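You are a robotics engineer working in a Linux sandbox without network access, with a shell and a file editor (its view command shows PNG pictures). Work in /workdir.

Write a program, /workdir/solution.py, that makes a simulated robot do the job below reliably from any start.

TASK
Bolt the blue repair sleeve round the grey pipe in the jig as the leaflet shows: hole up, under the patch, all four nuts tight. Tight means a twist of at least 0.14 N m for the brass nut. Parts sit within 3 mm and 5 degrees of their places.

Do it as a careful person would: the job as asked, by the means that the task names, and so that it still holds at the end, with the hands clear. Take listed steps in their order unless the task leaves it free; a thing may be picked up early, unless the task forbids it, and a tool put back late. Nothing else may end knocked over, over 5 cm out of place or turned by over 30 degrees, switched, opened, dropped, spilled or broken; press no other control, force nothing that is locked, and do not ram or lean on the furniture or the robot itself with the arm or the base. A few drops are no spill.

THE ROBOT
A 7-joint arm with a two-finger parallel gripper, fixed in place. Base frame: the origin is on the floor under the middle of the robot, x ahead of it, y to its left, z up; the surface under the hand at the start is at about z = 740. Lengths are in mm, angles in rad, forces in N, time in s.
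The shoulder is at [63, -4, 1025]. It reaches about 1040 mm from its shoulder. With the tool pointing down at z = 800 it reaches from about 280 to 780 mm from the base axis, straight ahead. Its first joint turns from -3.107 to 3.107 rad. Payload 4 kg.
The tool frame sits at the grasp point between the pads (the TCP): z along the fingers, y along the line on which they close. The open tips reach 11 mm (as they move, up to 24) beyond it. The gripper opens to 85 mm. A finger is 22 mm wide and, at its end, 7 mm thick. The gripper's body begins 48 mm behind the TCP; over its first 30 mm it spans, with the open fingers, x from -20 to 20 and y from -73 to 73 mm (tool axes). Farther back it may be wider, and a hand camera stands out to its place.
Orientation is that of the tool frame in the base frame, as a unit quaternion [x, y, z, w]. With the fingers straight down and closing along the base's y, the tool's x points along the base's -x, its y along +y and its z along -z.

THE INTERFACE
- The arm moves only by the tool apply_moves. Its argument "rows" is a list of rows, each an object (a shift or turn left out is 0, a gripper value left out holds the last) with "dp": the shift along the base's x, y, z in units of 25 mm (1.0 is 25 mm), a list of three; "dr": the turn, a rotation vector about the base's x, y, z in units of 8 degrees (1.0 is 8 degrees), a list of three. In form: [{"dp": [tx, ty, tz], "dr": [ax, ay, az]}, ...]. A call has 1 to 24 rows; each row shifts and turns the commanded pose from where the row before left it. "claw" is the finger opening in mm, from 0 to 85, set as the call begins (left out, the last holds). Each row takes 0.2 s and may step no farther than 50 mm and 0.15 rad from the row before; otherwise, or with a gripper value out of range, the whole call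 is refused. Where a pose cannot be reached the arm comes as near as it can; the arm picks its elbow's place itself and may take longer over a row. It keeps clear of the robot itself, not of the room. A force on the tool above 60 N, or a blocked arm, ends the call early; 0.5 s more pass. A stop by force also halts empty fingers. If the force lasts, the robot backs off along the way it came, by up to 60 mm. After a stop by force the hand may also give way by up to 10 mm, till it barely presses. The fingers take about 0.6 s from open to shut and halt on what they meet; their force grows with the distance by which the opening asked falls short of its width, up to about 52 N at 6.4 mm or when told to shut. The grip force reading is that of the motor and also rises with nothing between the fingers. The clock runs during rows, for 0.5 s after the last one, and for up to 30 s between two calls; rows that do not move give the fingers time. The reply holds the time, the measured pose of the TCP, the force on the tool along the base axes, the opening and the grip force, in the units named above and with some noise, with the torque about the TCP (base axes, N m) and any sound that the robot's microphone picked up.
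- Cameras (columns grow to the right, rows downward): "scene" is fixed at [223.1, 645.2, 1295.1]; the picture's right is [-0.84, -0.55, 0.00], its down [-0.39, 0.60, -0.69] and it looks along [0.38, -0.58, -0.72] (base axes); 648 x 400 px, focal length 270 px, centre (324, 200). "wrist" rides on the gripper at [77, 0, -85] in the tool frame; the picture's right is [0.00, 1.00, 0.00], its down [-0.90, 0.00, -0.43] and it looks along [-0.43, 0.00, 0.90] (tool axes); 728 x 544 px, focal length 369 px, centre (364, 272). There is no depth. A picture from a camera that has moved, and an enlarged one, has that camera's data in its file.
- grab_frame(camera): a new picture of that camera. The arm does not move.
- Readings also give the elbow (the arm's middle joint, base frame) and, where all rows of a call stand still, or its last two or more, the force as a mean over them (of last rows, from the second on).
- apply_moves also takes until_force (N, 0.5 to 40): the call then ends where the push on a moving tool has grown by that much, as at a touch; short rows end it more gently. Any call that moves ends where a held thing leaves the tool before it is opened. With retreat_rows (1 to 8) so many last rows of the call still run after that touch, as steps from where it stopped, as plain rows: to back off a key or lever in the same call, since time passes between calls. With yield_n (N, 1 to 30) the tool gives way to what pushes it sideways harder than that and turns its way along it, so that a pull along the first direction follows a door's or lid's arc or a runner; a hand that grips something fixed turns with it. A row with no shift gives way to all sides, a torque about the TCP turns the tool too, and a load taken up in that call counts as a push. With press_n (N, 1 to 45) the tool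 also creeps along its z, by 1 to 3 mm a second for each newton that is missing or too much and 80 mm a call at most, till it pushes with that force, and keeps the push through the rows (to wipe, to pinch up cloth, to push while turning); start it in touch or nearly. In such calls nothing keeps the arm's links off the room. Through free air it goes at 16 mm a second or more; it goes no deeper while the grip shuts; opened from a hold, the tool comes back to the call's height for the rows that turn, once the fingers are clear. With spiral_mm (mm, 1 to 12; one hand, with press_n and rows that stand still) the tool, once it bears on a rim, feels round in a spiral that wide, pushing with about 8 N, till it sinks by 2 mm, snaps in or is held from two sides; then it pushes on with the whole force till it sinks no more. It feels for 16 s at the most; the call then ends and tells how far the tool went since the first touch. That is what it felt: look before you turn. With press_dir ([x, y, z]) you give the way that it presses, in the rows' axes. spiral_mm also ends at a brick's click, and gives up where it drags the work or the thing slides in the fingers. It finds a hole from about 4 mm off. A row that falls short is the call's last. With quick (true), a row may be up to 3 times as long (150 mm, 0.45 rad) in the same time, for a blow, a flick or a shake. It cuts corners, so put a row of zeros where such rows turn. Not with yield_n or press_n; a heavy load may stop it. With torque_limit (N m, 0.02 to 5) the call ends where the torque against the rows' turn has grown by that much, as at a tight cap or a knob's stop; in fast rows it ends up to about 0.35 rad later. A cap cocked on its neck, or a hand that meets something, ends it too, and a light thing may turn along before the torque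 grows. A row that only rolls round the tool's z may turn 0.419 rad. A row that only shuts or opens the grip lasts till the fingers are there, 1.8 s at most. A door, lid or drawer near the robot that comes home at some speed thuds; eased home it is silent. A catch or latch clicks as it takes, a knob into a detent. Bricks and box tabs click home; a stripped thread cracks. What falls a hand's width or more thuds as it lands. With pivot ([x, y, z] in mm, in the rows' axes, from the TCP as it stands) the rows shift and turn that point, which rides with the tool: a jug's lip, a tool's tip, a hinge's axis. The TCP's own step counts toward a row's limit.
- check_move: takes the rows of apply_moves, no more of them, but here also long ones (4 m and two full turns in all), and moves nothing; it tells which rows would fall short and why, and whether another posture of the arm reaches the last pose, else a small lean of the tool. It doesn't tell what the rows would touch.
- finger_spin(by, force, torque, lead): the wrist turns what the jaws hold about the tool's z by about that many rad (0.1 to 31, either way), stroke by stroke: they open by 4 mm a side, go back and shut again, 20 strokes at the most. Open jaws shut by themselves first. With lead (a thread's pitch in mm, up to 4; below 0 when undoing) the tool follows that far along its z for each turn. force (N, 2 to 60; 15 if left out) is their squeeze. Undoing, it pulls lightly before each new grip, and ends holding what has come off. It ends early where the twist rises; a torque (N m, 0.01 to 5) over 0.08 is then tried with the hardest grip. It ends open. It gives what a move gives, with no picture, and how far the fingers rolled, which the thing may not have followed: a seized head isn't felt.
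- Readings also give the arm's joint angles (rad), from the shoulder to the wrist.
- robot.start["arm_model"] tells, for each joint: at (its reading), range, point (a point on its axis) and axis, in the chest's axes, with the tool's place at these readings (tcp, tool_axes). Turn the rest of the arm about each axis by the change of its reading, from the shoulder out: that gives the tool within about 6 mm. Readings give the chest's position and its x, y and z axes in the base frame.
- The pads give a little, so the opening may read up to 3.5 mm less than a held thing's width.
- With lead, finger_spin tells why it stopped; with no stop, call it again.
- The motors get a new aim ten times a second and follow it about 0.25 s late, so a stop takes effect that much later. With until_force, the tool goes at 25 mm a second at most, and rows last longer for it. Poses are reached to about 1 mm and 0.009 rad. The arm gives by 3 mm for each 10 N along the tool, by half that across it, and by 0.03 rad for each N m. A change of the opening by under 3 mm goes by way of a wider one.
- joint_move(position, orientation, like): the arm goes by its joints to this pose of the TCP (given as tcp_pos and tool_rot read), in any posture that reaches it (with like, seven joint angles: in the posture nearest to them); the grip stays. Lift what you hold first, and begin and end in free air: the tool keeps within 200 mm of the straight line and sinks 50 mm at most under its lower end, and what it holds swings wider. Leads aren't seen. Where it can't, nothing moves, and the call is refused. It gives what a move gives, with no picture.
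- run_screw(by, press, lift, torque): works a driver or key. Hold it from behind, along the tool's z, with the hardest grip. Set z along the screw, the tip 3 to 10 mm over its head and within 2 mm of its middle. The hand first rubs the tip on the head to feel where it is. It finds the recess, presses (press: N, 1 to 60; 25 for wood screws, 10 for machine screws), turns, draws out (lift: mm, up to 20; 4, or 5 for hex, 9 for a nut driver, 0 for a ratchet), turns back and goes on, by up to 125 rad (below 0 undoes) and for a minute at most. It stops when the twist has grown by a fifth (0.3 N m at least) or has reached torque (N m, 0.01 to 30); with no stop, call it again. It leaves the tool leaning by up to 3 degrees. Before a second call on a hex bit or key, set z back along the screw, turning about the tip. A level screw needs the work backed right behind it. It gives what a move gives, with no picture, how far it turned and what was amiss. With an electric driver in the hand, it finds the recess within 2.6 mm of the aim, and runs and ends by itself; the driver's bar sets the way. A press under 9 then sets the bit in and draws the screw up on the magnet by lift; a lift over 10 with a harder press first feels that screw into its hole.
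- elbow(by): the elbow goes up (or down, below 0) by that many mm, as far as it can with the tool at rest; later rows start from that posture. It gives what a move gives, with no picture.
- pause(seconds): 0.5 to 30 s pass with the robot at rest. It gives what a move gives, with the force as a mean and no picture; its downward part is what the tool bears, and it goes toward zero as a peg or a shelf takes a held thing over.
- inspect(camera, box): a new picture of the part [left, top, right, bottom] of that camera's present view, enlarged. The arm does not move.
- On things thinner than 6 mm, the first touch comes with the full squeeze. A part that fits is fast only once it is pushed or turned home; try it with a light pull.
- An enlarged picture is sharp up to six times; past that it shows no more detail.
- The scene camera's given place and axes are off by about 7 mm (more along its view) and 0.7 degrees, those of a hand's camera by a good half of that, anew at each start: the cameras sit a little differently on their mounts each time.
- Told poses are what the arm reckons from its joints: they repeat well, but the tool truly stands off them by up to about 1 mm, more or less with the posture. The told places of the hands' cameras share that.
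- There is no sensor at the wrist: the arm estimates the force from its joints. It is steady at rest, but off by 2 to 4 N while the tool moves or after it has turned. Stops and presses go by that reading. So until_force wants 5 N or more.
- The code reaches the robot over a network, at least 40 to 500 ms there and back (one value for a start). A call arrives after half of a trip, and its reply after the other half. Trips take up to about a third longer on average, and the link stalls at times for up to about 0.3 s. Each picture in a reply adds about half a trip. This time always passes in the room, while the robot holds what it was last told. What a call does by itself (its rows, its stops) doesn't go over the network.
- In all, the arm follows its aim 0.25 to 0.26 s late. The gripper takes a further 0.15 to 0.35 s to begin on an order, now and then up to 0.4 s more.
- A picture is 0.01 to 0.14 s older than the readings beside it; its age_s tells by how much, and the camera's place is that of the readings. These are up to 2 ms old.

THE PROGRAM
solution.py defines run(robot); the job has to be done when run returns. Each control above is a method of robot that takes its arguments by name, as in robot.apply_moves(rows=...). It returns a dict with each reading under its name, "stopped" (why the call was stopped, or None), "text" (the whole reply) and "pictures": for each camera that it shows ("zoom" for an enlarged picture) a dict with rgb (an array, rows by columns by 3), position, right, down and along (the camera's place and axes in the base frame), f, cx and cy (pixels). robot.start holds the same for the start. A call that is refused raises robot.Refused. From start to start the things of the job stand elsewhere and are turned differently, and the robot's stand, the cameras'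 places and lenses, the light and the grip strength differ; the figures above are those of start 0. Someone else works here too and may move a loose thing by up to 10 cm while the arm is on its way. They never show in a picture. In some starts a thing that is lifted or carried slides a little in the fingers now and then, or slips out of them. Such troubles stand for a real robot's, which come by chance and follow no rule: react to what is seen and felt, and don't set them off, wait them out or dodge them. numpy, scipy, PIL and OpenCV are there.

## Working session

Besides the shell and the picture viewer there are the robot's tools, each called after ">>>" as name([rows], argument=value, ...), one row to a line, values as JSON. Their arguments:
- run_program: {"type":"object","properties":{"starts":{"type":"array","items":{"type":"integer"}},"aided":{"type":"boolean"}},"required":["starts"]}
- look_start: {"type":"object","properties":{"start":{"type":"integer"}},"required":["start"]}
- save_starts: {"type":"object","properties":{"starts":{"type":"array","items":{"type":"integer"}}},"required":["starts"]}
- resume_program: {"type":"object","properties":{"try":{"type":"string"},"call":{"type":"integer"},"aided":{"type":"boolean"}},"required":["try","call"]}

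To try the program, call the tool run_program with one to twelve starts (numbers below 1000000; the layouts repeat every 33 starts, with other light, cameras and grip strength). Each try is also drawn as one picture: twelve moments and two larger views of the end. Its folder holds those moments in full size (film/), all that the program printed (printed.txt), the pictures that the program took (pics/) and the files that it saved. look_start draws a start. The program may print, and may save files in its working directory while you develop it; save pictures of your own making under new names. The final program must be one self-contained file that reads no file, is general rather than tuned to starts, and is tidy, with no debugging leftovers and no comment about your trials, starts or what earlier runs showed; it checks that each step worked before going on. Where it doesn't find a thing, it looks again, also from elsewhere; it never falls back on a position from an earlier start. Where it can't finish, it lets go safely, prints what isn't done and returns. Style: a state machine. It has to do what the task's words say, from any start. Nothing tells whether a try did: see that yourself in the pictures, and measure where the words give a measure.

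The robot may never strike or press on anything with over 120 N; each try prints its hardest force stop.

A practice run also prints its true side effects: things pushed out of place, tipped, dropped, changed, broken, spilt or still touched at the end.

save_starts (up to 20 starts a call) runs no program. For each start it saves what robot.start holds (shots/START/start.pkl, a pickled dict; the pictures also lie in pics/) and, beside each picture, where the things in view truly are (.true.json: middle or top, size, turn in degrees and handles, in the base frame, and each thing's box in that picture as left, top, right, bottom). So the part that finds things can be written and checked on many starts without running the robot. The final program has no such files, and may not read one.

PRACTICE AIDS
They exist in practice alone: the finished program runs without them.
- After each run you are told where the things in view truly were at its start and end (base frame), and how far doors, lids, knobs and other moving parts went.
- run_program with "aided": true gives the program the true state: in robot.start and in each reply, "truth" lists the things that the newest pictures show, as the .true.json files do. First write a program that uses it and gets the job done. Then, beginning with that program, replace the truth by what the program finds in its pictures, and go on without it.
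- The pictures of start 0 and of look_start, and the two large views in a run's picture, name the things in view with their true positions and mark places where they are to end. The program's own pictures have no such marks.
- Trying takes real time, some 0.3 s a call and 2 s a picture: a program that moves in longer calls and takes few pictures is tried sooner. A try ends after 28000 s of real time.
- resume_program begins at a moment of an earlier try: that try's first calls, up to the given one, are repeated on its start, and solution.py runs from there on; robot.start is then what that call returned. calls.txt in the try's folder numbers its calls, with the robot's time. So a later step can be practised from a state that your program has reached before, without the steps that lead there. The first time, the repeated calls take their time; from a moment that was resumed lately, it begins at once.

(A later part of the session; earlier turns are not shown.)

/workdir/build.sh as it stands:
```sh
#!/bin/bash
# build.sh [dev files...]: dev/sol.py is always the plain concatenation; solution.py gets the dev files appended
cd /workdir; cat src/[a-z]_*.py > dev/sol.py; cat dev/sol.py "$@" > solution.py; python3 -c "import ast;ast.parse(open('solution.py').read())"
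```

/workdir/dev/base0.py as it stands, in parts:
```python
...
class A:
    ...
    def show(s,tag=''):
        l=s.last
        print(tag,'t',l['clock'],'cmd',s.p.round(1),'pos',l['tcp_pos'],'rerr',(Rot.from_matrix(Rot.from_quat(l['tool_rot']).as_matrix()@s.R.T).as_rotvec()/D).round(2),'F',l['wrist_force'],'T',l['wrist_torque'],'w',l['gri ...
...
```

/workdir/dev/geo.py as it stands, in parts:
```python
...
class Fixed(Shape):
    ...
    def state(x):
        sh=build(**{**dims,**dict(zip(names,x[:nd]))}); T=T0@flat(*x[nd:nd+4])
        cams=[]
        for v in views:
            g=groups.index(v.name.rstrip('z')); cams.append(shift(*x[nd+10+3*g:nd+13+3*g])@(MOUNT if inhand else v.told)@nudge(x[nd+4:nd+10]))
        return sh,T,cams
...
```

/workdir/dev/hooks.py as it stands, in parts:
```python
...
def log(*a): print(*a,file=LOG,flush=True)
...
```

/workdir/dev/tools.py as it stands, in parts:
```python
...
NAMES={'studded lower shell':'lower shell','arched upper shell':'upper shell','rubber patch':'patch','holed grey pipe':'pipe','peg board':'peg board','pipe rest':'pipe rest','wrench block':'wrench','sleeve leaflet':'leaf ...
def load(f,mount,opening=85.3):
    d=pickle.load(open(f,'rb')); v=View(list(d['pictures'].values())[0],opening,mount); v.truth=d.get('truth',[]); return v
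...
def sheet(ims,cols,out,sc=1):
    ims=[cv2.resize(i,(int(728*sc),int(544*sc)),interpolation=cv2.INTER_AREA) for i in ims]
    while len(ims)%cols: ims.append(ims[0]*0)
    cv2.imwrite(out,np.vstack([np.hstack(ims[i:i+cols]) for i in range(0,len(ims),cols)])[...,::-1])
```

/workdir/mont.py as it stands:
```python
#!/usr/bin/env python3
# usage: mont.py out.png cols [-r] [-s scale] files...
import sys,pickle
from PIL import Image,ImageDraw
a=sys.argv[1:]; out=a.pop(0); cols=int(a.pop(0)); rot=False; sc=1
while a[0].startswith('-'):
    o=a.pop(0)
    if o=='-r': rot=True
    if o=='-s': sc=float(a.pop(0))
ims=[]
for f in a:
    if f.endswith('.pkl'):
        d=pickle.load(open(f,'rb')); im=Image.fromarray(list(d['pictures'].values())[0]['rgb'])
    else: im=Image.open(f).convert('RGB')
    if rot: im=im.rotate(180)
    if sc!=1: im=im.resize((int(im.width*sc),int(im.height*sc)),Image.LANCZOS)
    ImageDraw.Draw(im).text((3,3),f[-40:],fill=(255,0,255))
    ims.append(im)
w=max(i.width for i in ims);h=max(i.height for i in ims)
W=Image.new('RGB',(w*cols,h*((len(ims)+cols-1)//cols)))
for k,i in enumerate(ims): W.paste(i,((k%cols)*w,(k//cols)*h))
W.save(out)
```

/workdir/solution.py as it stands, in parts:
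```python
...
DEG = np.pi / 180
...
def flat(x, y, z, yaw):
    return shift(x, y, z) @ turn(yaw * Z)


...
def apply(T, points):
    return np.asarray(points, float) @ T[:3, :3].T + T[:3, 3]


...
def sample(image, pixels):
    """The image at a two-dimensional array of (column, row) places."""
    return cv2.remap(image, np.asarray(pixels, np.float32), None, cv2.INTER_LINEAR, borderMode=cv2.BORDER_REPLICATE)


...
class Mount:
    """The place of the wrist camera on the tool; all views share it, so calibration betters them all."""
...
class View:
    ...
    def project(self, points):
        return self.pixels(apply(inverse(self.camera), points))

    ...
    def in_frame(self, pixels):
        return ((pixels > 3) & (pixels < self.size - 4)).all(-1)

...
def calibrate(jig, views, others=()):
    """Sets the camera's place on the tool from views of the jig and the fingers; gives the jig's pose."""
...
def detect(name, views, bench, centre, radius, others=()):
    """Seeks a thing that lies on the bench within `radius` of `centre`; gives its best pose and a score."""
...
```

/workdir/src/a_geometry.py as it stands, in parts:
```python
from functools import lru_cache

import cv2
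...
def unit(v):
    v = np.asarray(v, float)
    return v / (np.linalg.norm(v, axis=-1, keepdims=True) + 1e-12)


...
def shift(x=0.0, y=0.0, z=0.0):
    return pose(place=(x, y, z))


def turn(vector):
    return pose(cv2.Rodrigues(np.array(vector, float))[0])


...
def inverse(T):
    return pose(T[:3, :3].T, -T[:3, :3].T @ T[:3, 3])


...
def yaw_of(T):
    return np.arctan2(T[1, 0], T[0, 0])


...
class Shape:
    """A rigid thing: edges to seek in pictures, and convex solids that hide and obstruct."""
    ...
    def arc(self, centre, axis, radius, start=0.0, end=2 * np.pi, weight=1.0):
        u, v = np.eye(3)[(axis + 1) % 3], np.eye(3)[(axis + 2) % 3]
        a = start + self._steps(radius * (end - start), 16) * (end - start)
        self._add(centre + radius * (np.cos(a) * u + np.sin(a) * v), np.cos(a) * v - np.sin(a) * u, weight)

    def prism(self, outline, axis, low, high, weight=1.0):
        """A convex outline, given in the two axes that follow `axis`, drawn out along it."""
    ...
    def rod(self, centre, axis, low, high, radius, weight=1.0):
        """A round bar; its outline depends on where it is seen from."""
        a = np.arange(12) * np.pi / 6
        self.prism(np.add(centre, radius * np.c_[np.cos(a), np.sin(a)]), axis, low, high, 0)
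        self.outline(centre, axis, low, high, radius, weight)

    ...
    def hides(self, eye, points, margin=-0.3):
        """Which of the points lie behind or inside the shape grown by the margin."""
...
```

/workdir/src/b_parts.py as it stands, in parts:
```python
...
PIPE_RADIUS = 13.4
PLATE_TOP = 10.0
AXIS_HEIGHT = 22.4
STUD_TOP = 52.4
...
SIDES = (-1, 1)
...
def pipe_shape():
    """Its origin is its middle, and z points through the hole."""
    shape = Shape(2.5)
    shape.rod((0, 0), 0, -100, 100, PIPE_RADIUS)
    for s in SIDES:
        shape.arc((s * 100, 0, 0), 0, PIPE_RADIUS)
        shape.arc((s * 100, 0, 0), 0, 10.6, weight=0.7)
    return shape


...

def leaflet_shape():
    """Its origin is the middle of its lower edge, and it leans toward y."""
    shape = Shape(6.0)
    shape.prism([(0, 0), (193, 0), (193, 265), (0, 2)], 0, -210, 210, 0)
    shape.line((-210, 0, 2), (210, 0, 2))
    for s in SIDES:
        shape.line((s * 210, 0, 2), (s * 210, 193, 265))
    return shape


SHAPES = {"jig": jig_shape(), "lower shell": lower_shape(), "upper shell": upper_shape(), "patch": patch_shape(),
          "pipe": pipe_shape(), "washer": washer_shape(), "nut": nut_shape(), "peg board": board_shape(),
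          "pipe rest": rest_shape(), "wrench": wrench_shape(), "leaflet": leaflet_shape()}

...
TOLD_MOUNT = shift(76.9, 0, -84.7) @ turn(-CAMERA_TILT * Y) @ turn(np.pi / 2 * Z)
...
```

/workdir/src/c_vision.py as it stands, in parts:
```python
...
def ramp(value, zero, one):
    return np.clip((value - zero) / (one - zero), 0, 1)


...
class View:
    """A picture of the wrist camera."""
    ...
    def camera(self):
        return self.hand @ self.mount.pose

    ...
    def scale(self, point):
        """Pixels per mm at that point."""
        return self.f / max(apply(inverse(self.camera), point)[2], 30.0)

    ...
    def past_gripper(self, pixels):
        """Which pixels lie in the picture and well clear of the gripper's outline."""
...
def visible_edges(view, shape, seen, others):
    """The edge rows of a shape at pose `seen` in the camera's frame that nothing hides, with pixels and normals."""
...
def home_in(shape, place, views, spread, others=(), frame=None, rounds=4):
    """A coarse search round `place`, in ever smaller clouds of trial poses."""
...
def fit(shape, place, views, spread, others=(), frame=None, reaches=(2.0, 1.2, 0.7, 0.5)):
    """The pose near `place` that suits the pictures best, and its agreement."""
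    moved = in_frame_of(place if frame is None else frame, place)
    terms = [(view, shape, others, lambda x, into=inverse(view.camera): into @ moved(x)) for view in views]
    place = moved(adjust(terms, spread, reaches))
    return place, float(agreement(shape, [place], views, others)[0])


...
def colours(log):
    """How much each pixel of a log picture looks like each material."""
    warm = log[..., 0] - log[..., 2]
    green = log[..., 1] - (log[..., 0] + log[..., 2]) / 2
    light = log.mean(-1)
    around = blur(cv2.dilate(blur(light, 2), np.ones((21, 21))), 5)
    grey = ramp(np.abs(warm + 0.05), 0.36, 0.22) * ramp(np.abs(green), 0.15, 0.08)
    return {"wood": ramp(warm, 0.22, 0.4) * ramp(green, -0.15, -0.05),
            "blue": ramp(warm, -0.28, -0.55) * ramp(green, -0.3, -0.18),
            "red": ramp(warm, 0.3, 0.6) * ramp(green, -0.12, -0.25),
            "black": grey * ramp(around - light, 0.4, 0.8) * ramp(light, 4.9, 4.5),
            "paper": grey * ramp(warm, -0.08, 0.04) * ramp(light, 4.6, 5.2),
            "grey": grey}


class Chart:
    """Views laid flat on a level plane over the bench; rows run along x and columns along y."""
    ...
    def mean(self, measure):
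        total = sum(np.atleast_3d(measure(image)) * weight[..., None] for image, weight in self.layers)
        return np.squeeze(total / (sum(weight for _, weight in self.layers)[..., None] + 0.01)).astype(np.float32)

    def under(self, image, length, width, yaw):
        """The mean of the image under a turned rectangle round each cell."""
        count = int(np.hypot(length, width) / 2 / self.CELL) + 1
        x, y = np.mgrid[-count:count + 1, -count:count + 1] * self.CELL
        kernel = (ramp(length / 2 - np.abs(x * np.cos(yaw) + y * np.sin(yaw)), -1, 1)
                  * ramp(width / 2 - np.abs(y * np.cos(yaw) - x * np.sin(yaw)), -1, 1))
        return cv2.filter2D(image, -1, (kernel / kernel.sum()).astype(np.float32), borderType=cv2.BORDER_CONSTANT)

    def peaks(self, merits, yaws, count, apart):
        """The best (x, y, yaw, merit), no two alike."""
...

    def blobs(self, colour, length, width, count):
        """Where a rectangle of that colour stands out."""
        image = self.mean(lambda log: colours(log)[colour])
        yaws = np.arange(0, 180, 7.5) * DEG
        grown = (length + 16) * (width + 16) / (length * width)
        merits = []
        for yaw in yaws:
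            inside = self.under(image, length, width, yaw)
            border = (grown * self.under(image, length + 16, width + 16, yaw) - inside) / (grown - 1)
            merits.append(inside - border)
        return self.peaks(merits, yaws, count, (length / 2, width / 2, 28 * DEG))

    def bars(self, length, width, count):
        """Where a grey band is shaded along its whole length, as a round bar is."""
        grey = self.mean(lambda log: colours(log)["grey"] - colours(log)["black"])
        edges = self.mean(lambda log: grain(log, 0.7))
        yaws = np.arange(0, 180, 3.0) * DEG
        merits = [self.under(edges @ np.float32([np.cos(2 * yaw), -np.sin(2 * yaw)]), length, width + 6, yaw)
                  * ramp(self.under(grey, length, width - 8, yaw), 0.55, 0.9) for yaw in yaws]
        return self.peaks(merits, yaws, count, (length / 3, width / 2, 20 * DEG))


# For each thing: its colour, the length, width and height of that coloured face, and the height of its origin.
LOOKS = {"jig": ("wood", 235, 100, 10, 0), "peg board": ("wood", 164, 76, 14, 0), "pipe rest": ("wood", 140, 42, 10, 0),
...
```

View /workdir/runs/007_start12/film.png

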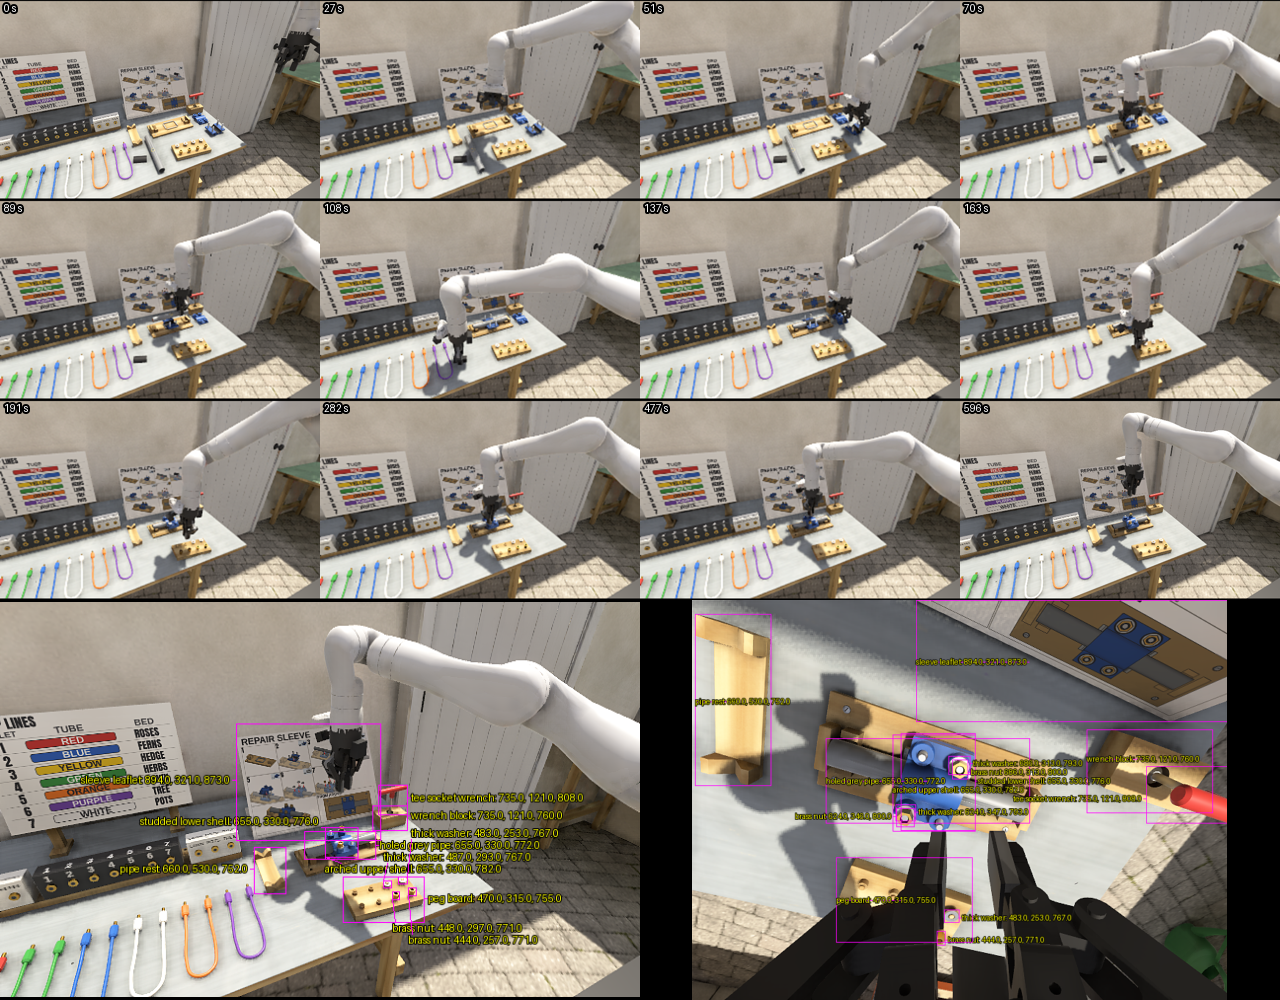

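```bash
cd /workdir && ls -la --time-style=full-iso solution.py runs/007_start12/film.png | cut -c30-; P=runs/007_start12/pics; python3 mont.py pics/m.png 4 -s 0.62 $(for n in 021 101 115 120 143 152 155 157 167 178 183 191; do ls $P/${n}_zoom.png; done)
```

```text
329 1970-01-01 00:00:00.000000000 +0000 runs/007_start12/film.png
432 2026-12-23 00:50:24.243360515 +0000 solution.pyls: cannot access 'runs/007_start12/pics/021_zoom.png': No such file or directory
ls: cannot access 'runs/007_start12/pics/101_zoom.png': No such file or directory
ls: cannot access 'runs/007_start12/pics/143_zoom.png': No such file or directory
ls: cannot access 'runs/007_start12/pics/152_zoom.png': No such file or directory
ls: cannot access 'runs/007_start12/pics/155_zoom.png': No such file or directory
ls: cannot access 'runs/007_start12/pics/167_zoom.png': No such file or directory
```

View /workdir/pics/m.png

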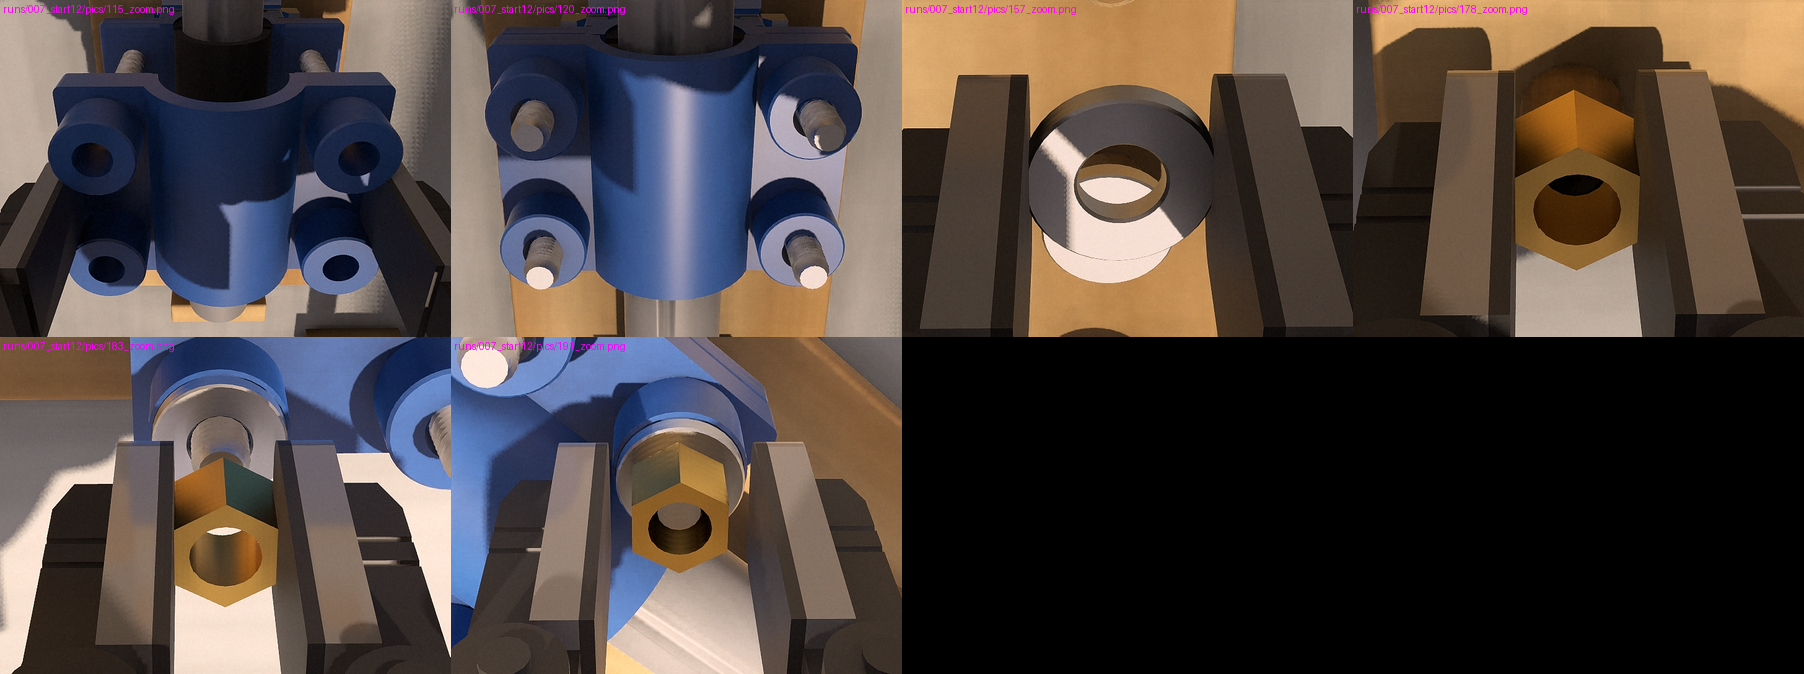

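```bash
cd /workdir
cat > dev/t_pipe.py <<'E'
from tools import *
cv2.setNumThreads(1)
import os
ims=[]
def survey(s):
    d=glob.glob(f'/workdir/runs/00[56]_start{s}')[0]; m=Mount()
    vs=[load(f'{d}/s{i}.pkl',m) for i in range(4)]
    tr={NAMES[t['name']]:t for v in vs for t in v.truth if t['name'] in NAMES}
    if os.path.exists(d+'/cal.pkl'): J,m.pose=pickle.load(open(d+'/cal.pkl','rb'))
    else:
        J,sc=detect('jig',vs,740,(560,330),380); J=calibrate(J,vs); pickle.dump((J,m.pose),open(d+'/cal.pkl','wb'))
    return vs,tr,J
if __name__=='__main__':
  rows=[]
  for s in sys.argv[1:]:
    vs,tr,J=survey(s); t=tr['pipe']; T=flat(*t['centre'],t['yaw']*DEG)
    x,y=np.meshgrid(np.arange(-135,135,1.),np.arange(-35,35,1.))
    P=apply(T,np.dstack([x,y,0*x]))
    rows.append(np.hstack([sample(v.rgb,v.project(P))*v.in_frame(v.project(P))[...,None] for v in vs[1:]]))
  if len(rows)%2: rows.append(rows[0]*0)
  cv2.imwrite('/workdir/pics/m.png',np.hstack([np.vstack(rows[:len(rows)//2]),np.vstack(rows[len(rows)//2:])])[...,::-1])
E
cd dev; export OMP_NUM_THREADS=1 OPENBLAS_NUM_THREADS=1; time python3 t_pipe.py 0 1 2 3 4 5 6 7 8 9 10 11 12 13 14 15 18 19 20
```

```text
[ WARN:0@43.902] global loadsave.cpp:1063 imwrite_ Unsupported depth image for selected encoder is fallbacked to CV_8U.

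real	0m44.194s
user	0m42.992s
sys	0m0.410s
```

View /workdir/pics/m.png

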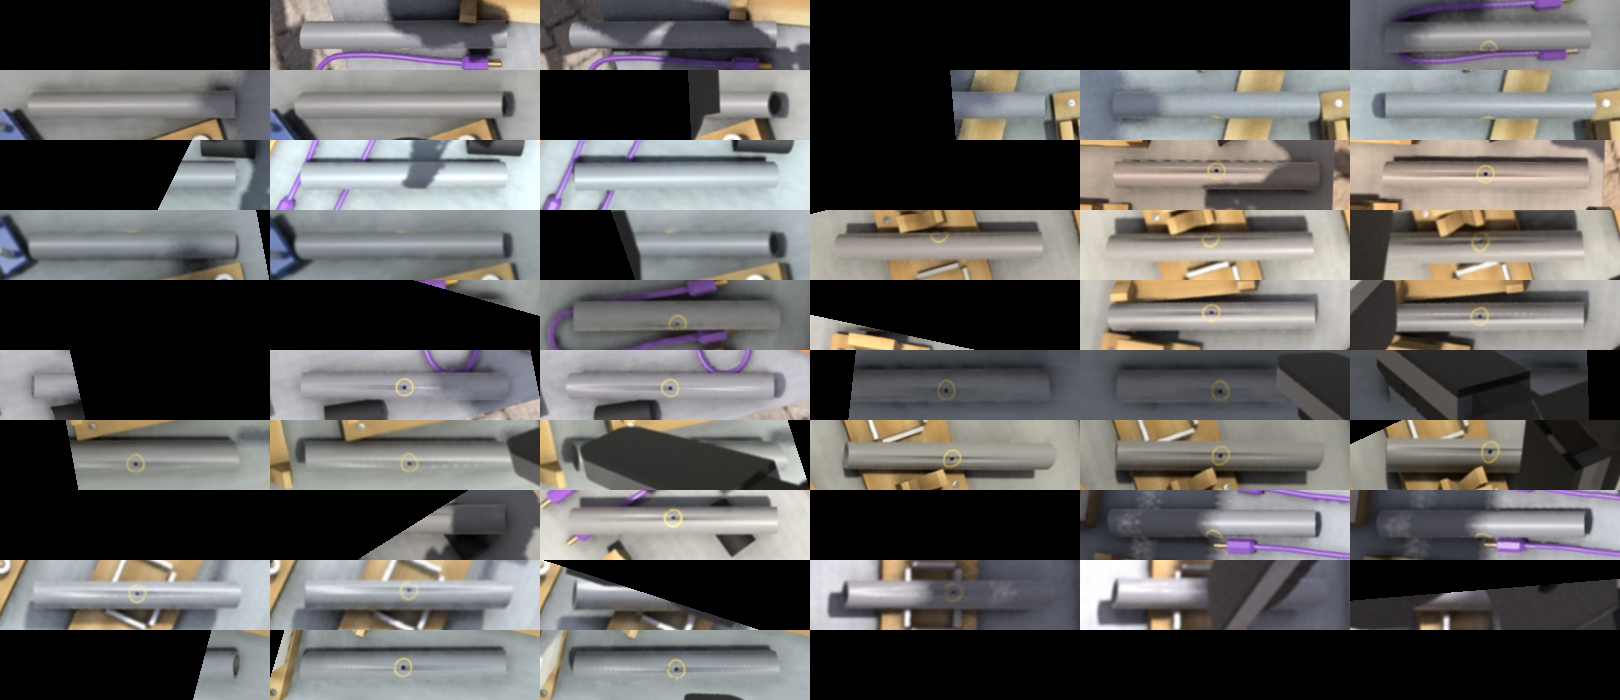

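```bash
cd /workdir && python3 - <<'E'
p='src/b_parts.py'; s=open(p).read()
s=s.replace('''    shape.rod((0, 0), 0, -100, 100, PIPE_RADIUS)
    for s in SIDES:
        shape.arc((s * 100, 0, 0), 0, PIPE_RADIUS)
        shape.arc((s * 100, 0, 0), 0, 10.6, weight=0.7)''','''    shape.rod((0, 0), 0, -100, 100, PIPE_RADIUS, 0.6)
    for s in SIDES:
        shape.arc((s * 100, 0, 0), 0, PIPE_RADIUS, weight=1.5)
        shape.arc((s * 100, 0, 0), 0, 10.6)''')
a=s.index('def leaflet_shape'); b=s.index('SHAPES = ')
s=s[:a]+'''def backdrop_shape():
    """The space that is left to the leaning leaflet and to whatever else stands behind the work."""
    shape = Shape()
    shape.prism([(0, 0), (0, 250), (340, 250)], 1, -500, 500, 0)
    return shape


'''+s[b:]
s=s.replace('"leaflet": leaflet_shape()}','"backdrop": backdrop_shape()}\n\n\ndef kind_of(name):\n    return name.rstrip(" 1234")\n\n\ndef shape_of(name):\n    return SHAPES[kind_of(name)]')
open(p,'w').write(s)

p='src/c_vision.py'; s=open(p).read()
a=s.index('    def blobs'); b=s.index('    def bars')
s=s[:a]+'''    def blobs(self, colour, length, width, slot, count):
        """Where a rectangle of that colour stands out, with a slot of another colour down its middle."""
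        image = self.mean(lambda log: colours(log)[colour])
        yaws = np.arange(0, 180, 7.5) * DEG
        face, grown = length * (width - slot), (length + 16) * (width + 16)
        merits = []
        for yaw in yaws:
            inside = length * (width * self.under(image, length, width, yaw) - slot * self.under(image, length, slot, yaw))
            border = grown * self.under(image, length + 16, width + 16, yaw) - inside
            merits.append(inside / face - border / (grown - face))
        return self.peaks(merits, yaws, count, (length / 2, width / 2, 28 * DEG))

'''+s[b:]
s=s.replace('''            "paper": grey * ramp(warm, -0.08, 0.04) * ramp(light, 4.6, 5.2),
''','')
a=s.index('# For each thing: its colour')
s=s[:a]+'''# The coloured face of a thing: its size, a slot down its middle, and its height and the origin's over the bench.
Face = namedtuple("Face", "colour length width slot height origin")
FACES = {"jig": Face("wood", 235, 100, 0, 10, 0), "peg board": Face("wood", 164, 76, 0, 14, 0),
         "pipe rest": Face("wood", 140, 42, 0, 10, 0), "wrench": Face("red", 96, 16, 0, 118, 0),
         "lower shell": Face("blue", 60, 83, 32, 22, 0), "upper shell": Face("blue", 60, 83, 0, 14, 0),
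         "pipe": Face("grey", 200, 27, 0, 22, 22), "patch": Face("black", 56, 33, 0, 8, -1.8)}
LYING = np.array([1, 1, 0.05, 0, 0, 0.03])
LEANING = np.array([1, 1, 1, 0, 0.01, 0.01])


def best_views(shape, place, views, count):
    """The views that show most of a shape."""
    points = apply(place, shape.edges[::5, :3])
    shares = np.array([view.past_gripper(view.project(points)).mean() for view in views])
    merits = shares ** 2 * [view.scale(place[:3, 3]) * unit(view.camera[:3, 3] - place[:3, 3])[2] ** 2 for view in views]
    return [views[k] for k in np.argsort(-merits)[:count] if shares[k] > 0.3]


def paint(face, place, views):
    """The share of a face that has the right colour."""
    chart = Chart(views, place[2, 3] - face.origin + face.height, place[:3, 3], face.length / 2 + 40)
    x, y, _ = np.abs(apply(inverse(flat(*place[:3, 3], yaw_of(place))), chart.points)).transpose(2, 0, 1)
    inside = (x < face.length / 2 - 3) & (y < face.width / 2 - 4) & (y >= 0.6 * face.slot)
    return chart.mean(lambda log: colours(log)[face.colour])[inside].mean()


def detect(name, views, bench, centre, radius, others=()):
    """Seeks a thing that lies on the bench within `radius` of `centre`; gives (score, pose) pairs, best first."""
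    shape, face = SHAPES[name], FACES[name]
    chart = Chart(views, bench + face.height, centre, radius + face.length / 2)
    found = []
    for x, y, yaw, _ in chart.bars(face.length, face.width, 12) if name == "pipe" else chart.blobs(*face[:4], 8):
        place = flat(x, y, bench + face.origin, yaw)
        near = best_views(shape, place, views, 4)
        if not near:
            continue
        if name == "pipe":
            place = home_in(shape, place, near, (0, 10, 16, 0, 0.12, 0.05), others)
            place = home_in(shape, place, near, (70, 0, 0, 0, 0, 0), others, rounds=1)
            place = home_in(shape, place, near, (4, 4, 6, 0, 0.08, 0.03), others, rounds=3)
        else:
            place = home_in(shape, place, near, (14, 10, 0, 0, 0, min(0.35, 22 / face.length)), others)
        place, score = fit(shape, place, near, 5 * (LEANING if name == "pipe" else LYING), others)
        found.append((score * ramp(paint(face, place, near), 0.1, 0.55), place))
    return sorted(found, key=lambda pair: -pair[0])


def hole_roll(pipe, views, others):
    """The turn about the pipe's x from its z to the yellow ring round the hole; None if no ring shows."""
    step = 0.2
    rolls = np.linspace(-np.pi, np.pi, round(2 * np.pi * PIPE_RADIUS / step), endpoint=False)
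    x, roll = np.meshgrid(np.arange(-12, 12.01, step), rolls)
    outward = np.dstack([0 * x, -np.sin(roll), np.cos(roll)])
    points = apply(pipe, x[..., None] * X + PIPE_RADIUS * outward)
    total, weights = 0.0, 0.02
    for view in views:
        eye, pixels = view.camera[:3, 3], view.project(points)
        weight = ramp(np.sum(unit(eye - points) * (outward @ pipe[:3, :3].T), 2), 0.35, 1) * view.past_gripper(pixels)
        for shape, place in others:
            weight *= ~shape.hides(apply(inverse(place), eye), apply(inverse(place), points[:, 60]))[:, None]
        log = sample(view.log, pixels)
        yellow = log[..., :2].mean(2) - log[..., 2]
        total = total + weight * ramp(yellow - np.percentile(yellow, 20, axis=1, keepdims=True), 0.1, 0.35)
        weights = weights + weight
    around, along = np.mgrid[-50:51, -50:51] * step
    off_ring = np.abs(np.hypot(around, along) - RING_RADIUS)
    on, beside = ramp(off_ring, 1.0, 0.2), ramp(np.abs(off_ring - 2.2), 1.0, 0.2)
    image = np.pad(total / weights, ((50, 50), (0, 0)), mode="wrap")
    match = cv2.filter2D(image, -1, on / on.sum() - beside / beside.sum())[50:-50, 40:-40].max(1)
    return rolls[match.argmax()] if match.max() > 0.15 else None
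'''
open(p,'w').write(s)
p='src/a_geometry.py'; s=open(p).read()
s=s.replace("from functools import lru_cache\n","from collections import Counter, namedtuple\nfrom functools import lru_cache\nfrom itertools import product\n")
open(p,'w').write(s)
p='src/b_parts.py'; s=open(p).read()
s=s.replace("PLATE_TOP = 10.0\n","RING_RADIUS = 6.8\nPLATE_TOP = 10.0\n")
open(p,'w').write(s)
E
./build.sh; cat >> dev/tools.py <<'E'
import os
from PIL import Image
class Run:
    """recorded run: views by my call index"""
    def __init__(s,d):
        s.d=d if d.startswith('/') else '/workdir/runs/'+d
        s.start,s.calls=pickle.load(open(s.d+'/calls.pkl','rb'))[:2]; s.mount=Mount()
        fs=sorted([f for f in glob.glob(s.d+'/pics/*.png') if not os.path.basename(f).startswith('000_')],key=lambda f:int(os.path.basename(f).split('_')[0]))
        s.idx=[i+1 for i,c in enumerate(s.calls) if c[2].get('pictures')]
        s.files=dict(zip(s.idx,fs[-len(s.idx):]))
        if os.path.exists(s.d+'/state.pkl'):
            s.state=pickle.load(open(s.d+'/state.pkl','rb')); s.mount.pose=s.state['mount']
    def view(s,n):
        c=s.calls[n-1][2]; p=dict(list(c['pictures'].values())[0]); p['rgb']=np.array(Image.open(s.files[n]).convert('RGB'))
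        w=[x[2]['gripper_width'] for x in s.calls[:n] if 'gripper_width' in x[2]][-1]
        v=View(p,float(np.clip(w,0,86)),s.mount); v.truth=c.get('truth',[]); v.n=n; return v
E
cat > dev/show.py <<'E'
from tools import *
# show.py cols scale run:n,n,n run:n ...
cols=int(sys.argv[1]); sc=float(sys.argv[2]); ims=[]
for a in sys.argv[3:]:
    d,ns=a.split(':'); r=Run(d)
    for n in ns.split(','):
        n=int(n); n=max(i for i in r.idx if i<=n)
        im=np.array(Image.open(r.files[n]).convert('RGB')); v=r.view(n)
        for (k,name,T,s) in getattr(r,'state',{}).get('fits',[]):
            if n in k:
                for p in visible_edges(v,shape_of(name),inverse(v.camera)@T,())[1]: cv2.circle(im,tuple(np.round(p*16).astype(int).tolist()),int(12/sc),(255,0,0),-1,cv2.LINE_AA,4)
                cv2.putText(im,f'{name} {s:.2f}',(4,535),0,.7,(255,0,255),2)
        cv2.putText(im,f'{d} #{n}',(4,20),0,.7,(255,0,255),2); ims.append(im)
sheet(ims,cols,'/workdir/pics/m.png',sc)
E
cd dev; python3 show.py 3 0.8 007_start12:42,46,53,55,58,78
```

```text
(no output)
```

View /workdir/pics/m.png

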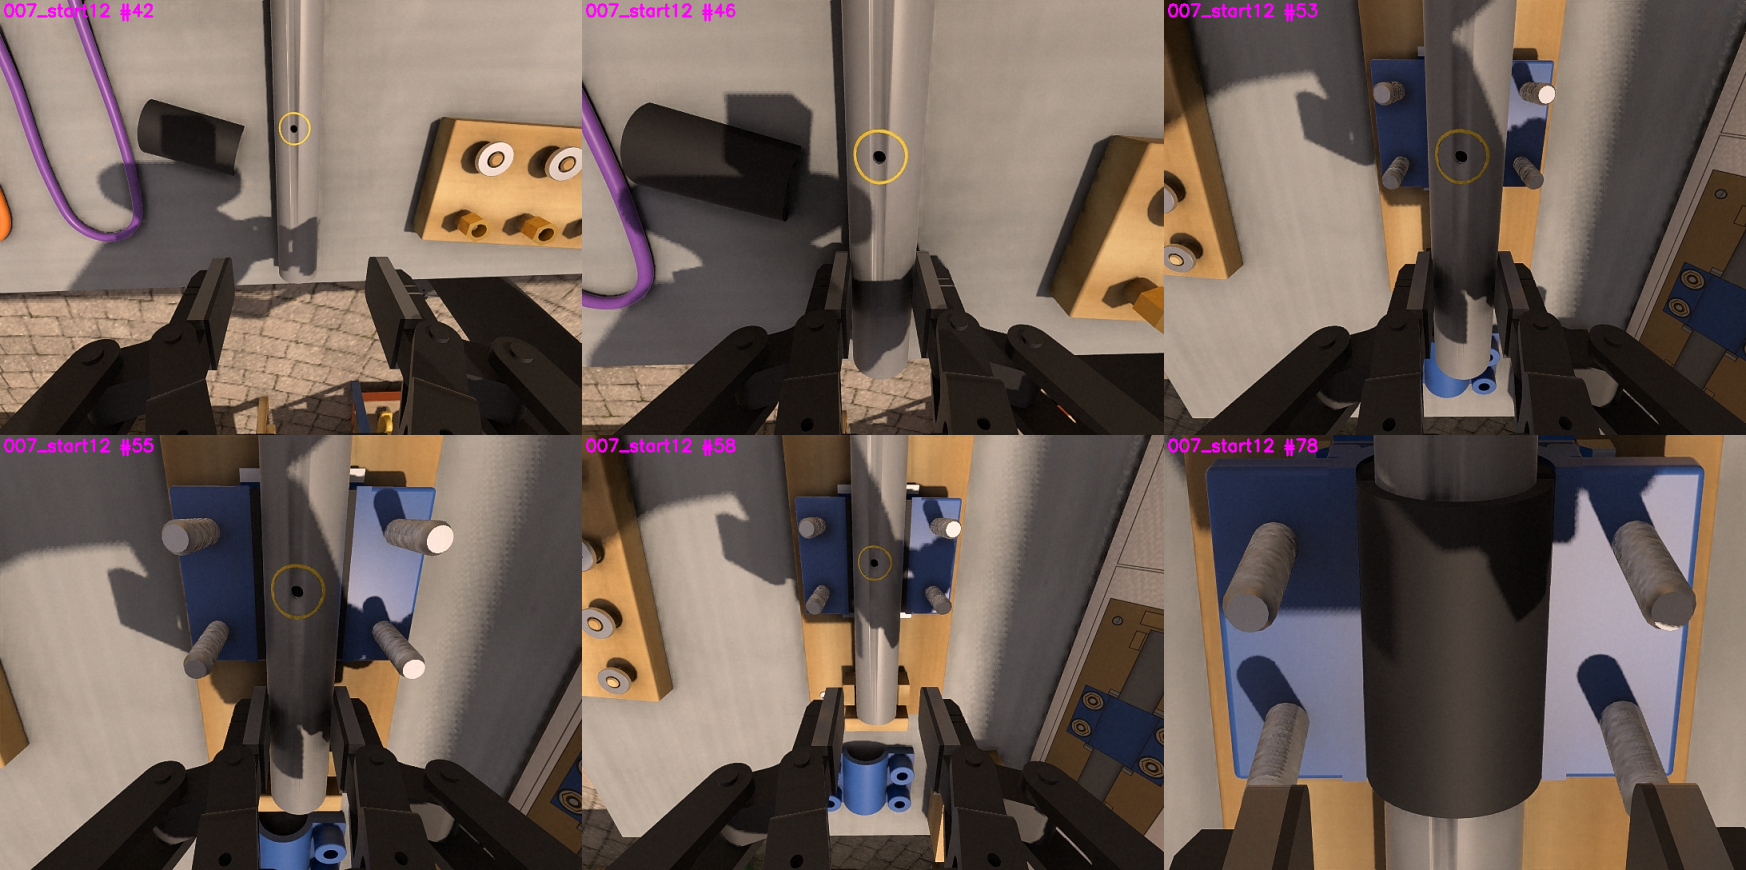

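```bash
cd /workdir/dev && python3 - <<'E'
from tools import *
r=Run('007_start12'); r.mount.pose=TOLD_MOUNT@shift(-4.58,.45,.98)@turn(np.array([.19,.41,.24])*DEG)
J=flat(653.33,330.36,738.71,89.93*DEG); A=J@shift(z=32.4)
for n in (55,58):
    v=r.view(n); P,s=fit(SHAPES['pipe'],A,[v],LEANING*[1,1,.1,1,.1,.1]); print(s,P[:3,3]-A[:3,3],[t for t in v.truth if 'grey pipe' in t['name']])
    x,roll=np.meshgrid(np.arange(-14,14,.1),np.arange(-14,14,.1)/13.4)
    pts=apply(P,np.dstack([x,-13.4*np.sin(roll),13.4*np.cos(roll)])); L=sample(v.log,v.project(pts)); y=L[...,:2].mean(2)-L[...,2]; y-=np.median(y)
    m=y>0.2; a,b=x[m],roll[m]*13.4; print(y.max(),a.min(),a.max(),b.min(),b.max(),np.percentile(np.hypot(a-(a.min()+a.max())/2,b-(b.min()+b.max())/2),[5,50,95]))
    import sol; sol.RING_RADIUS=8.0; print(hole_roll(P,[v],[(SHAPES['lower shell'],J@shift(z=10))])/DEG)
E
```

```text
0.6916864370444088 [0.43 0.37 0.  ] [{'name': 'holed grey pipe', 'centre': [655.0, 331.0, 772.0], 'size': [200.0, 27.0, 27.0], 'yaw': -90.0, 'tilt': 11, 'foot_top_z': [757.0, 788.0]}]
0.9501753 -8.50000000000002 8.999999999999918 -12.500000000000005 7.299999999999926 [7.44 8.36 9.48]
-10.688836104513078
0.6930836263610897 [ 0.36  1.33 -0.02] [{'name': 'holed grey pipe', 'centre': [655.0, 331.0, 772.0], 'size': [200.0, 27.0, 27.0], 'yaw': -90.0, 'tilt': 10, 'foot_top_z': [756.0, 787.0]}]
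0.6890302 -9.400000000000016 8.199999999999921 -12.600000000000005 7.599999999999924 [7.29 8.34 9.6 ]
-9.833729216152008
```

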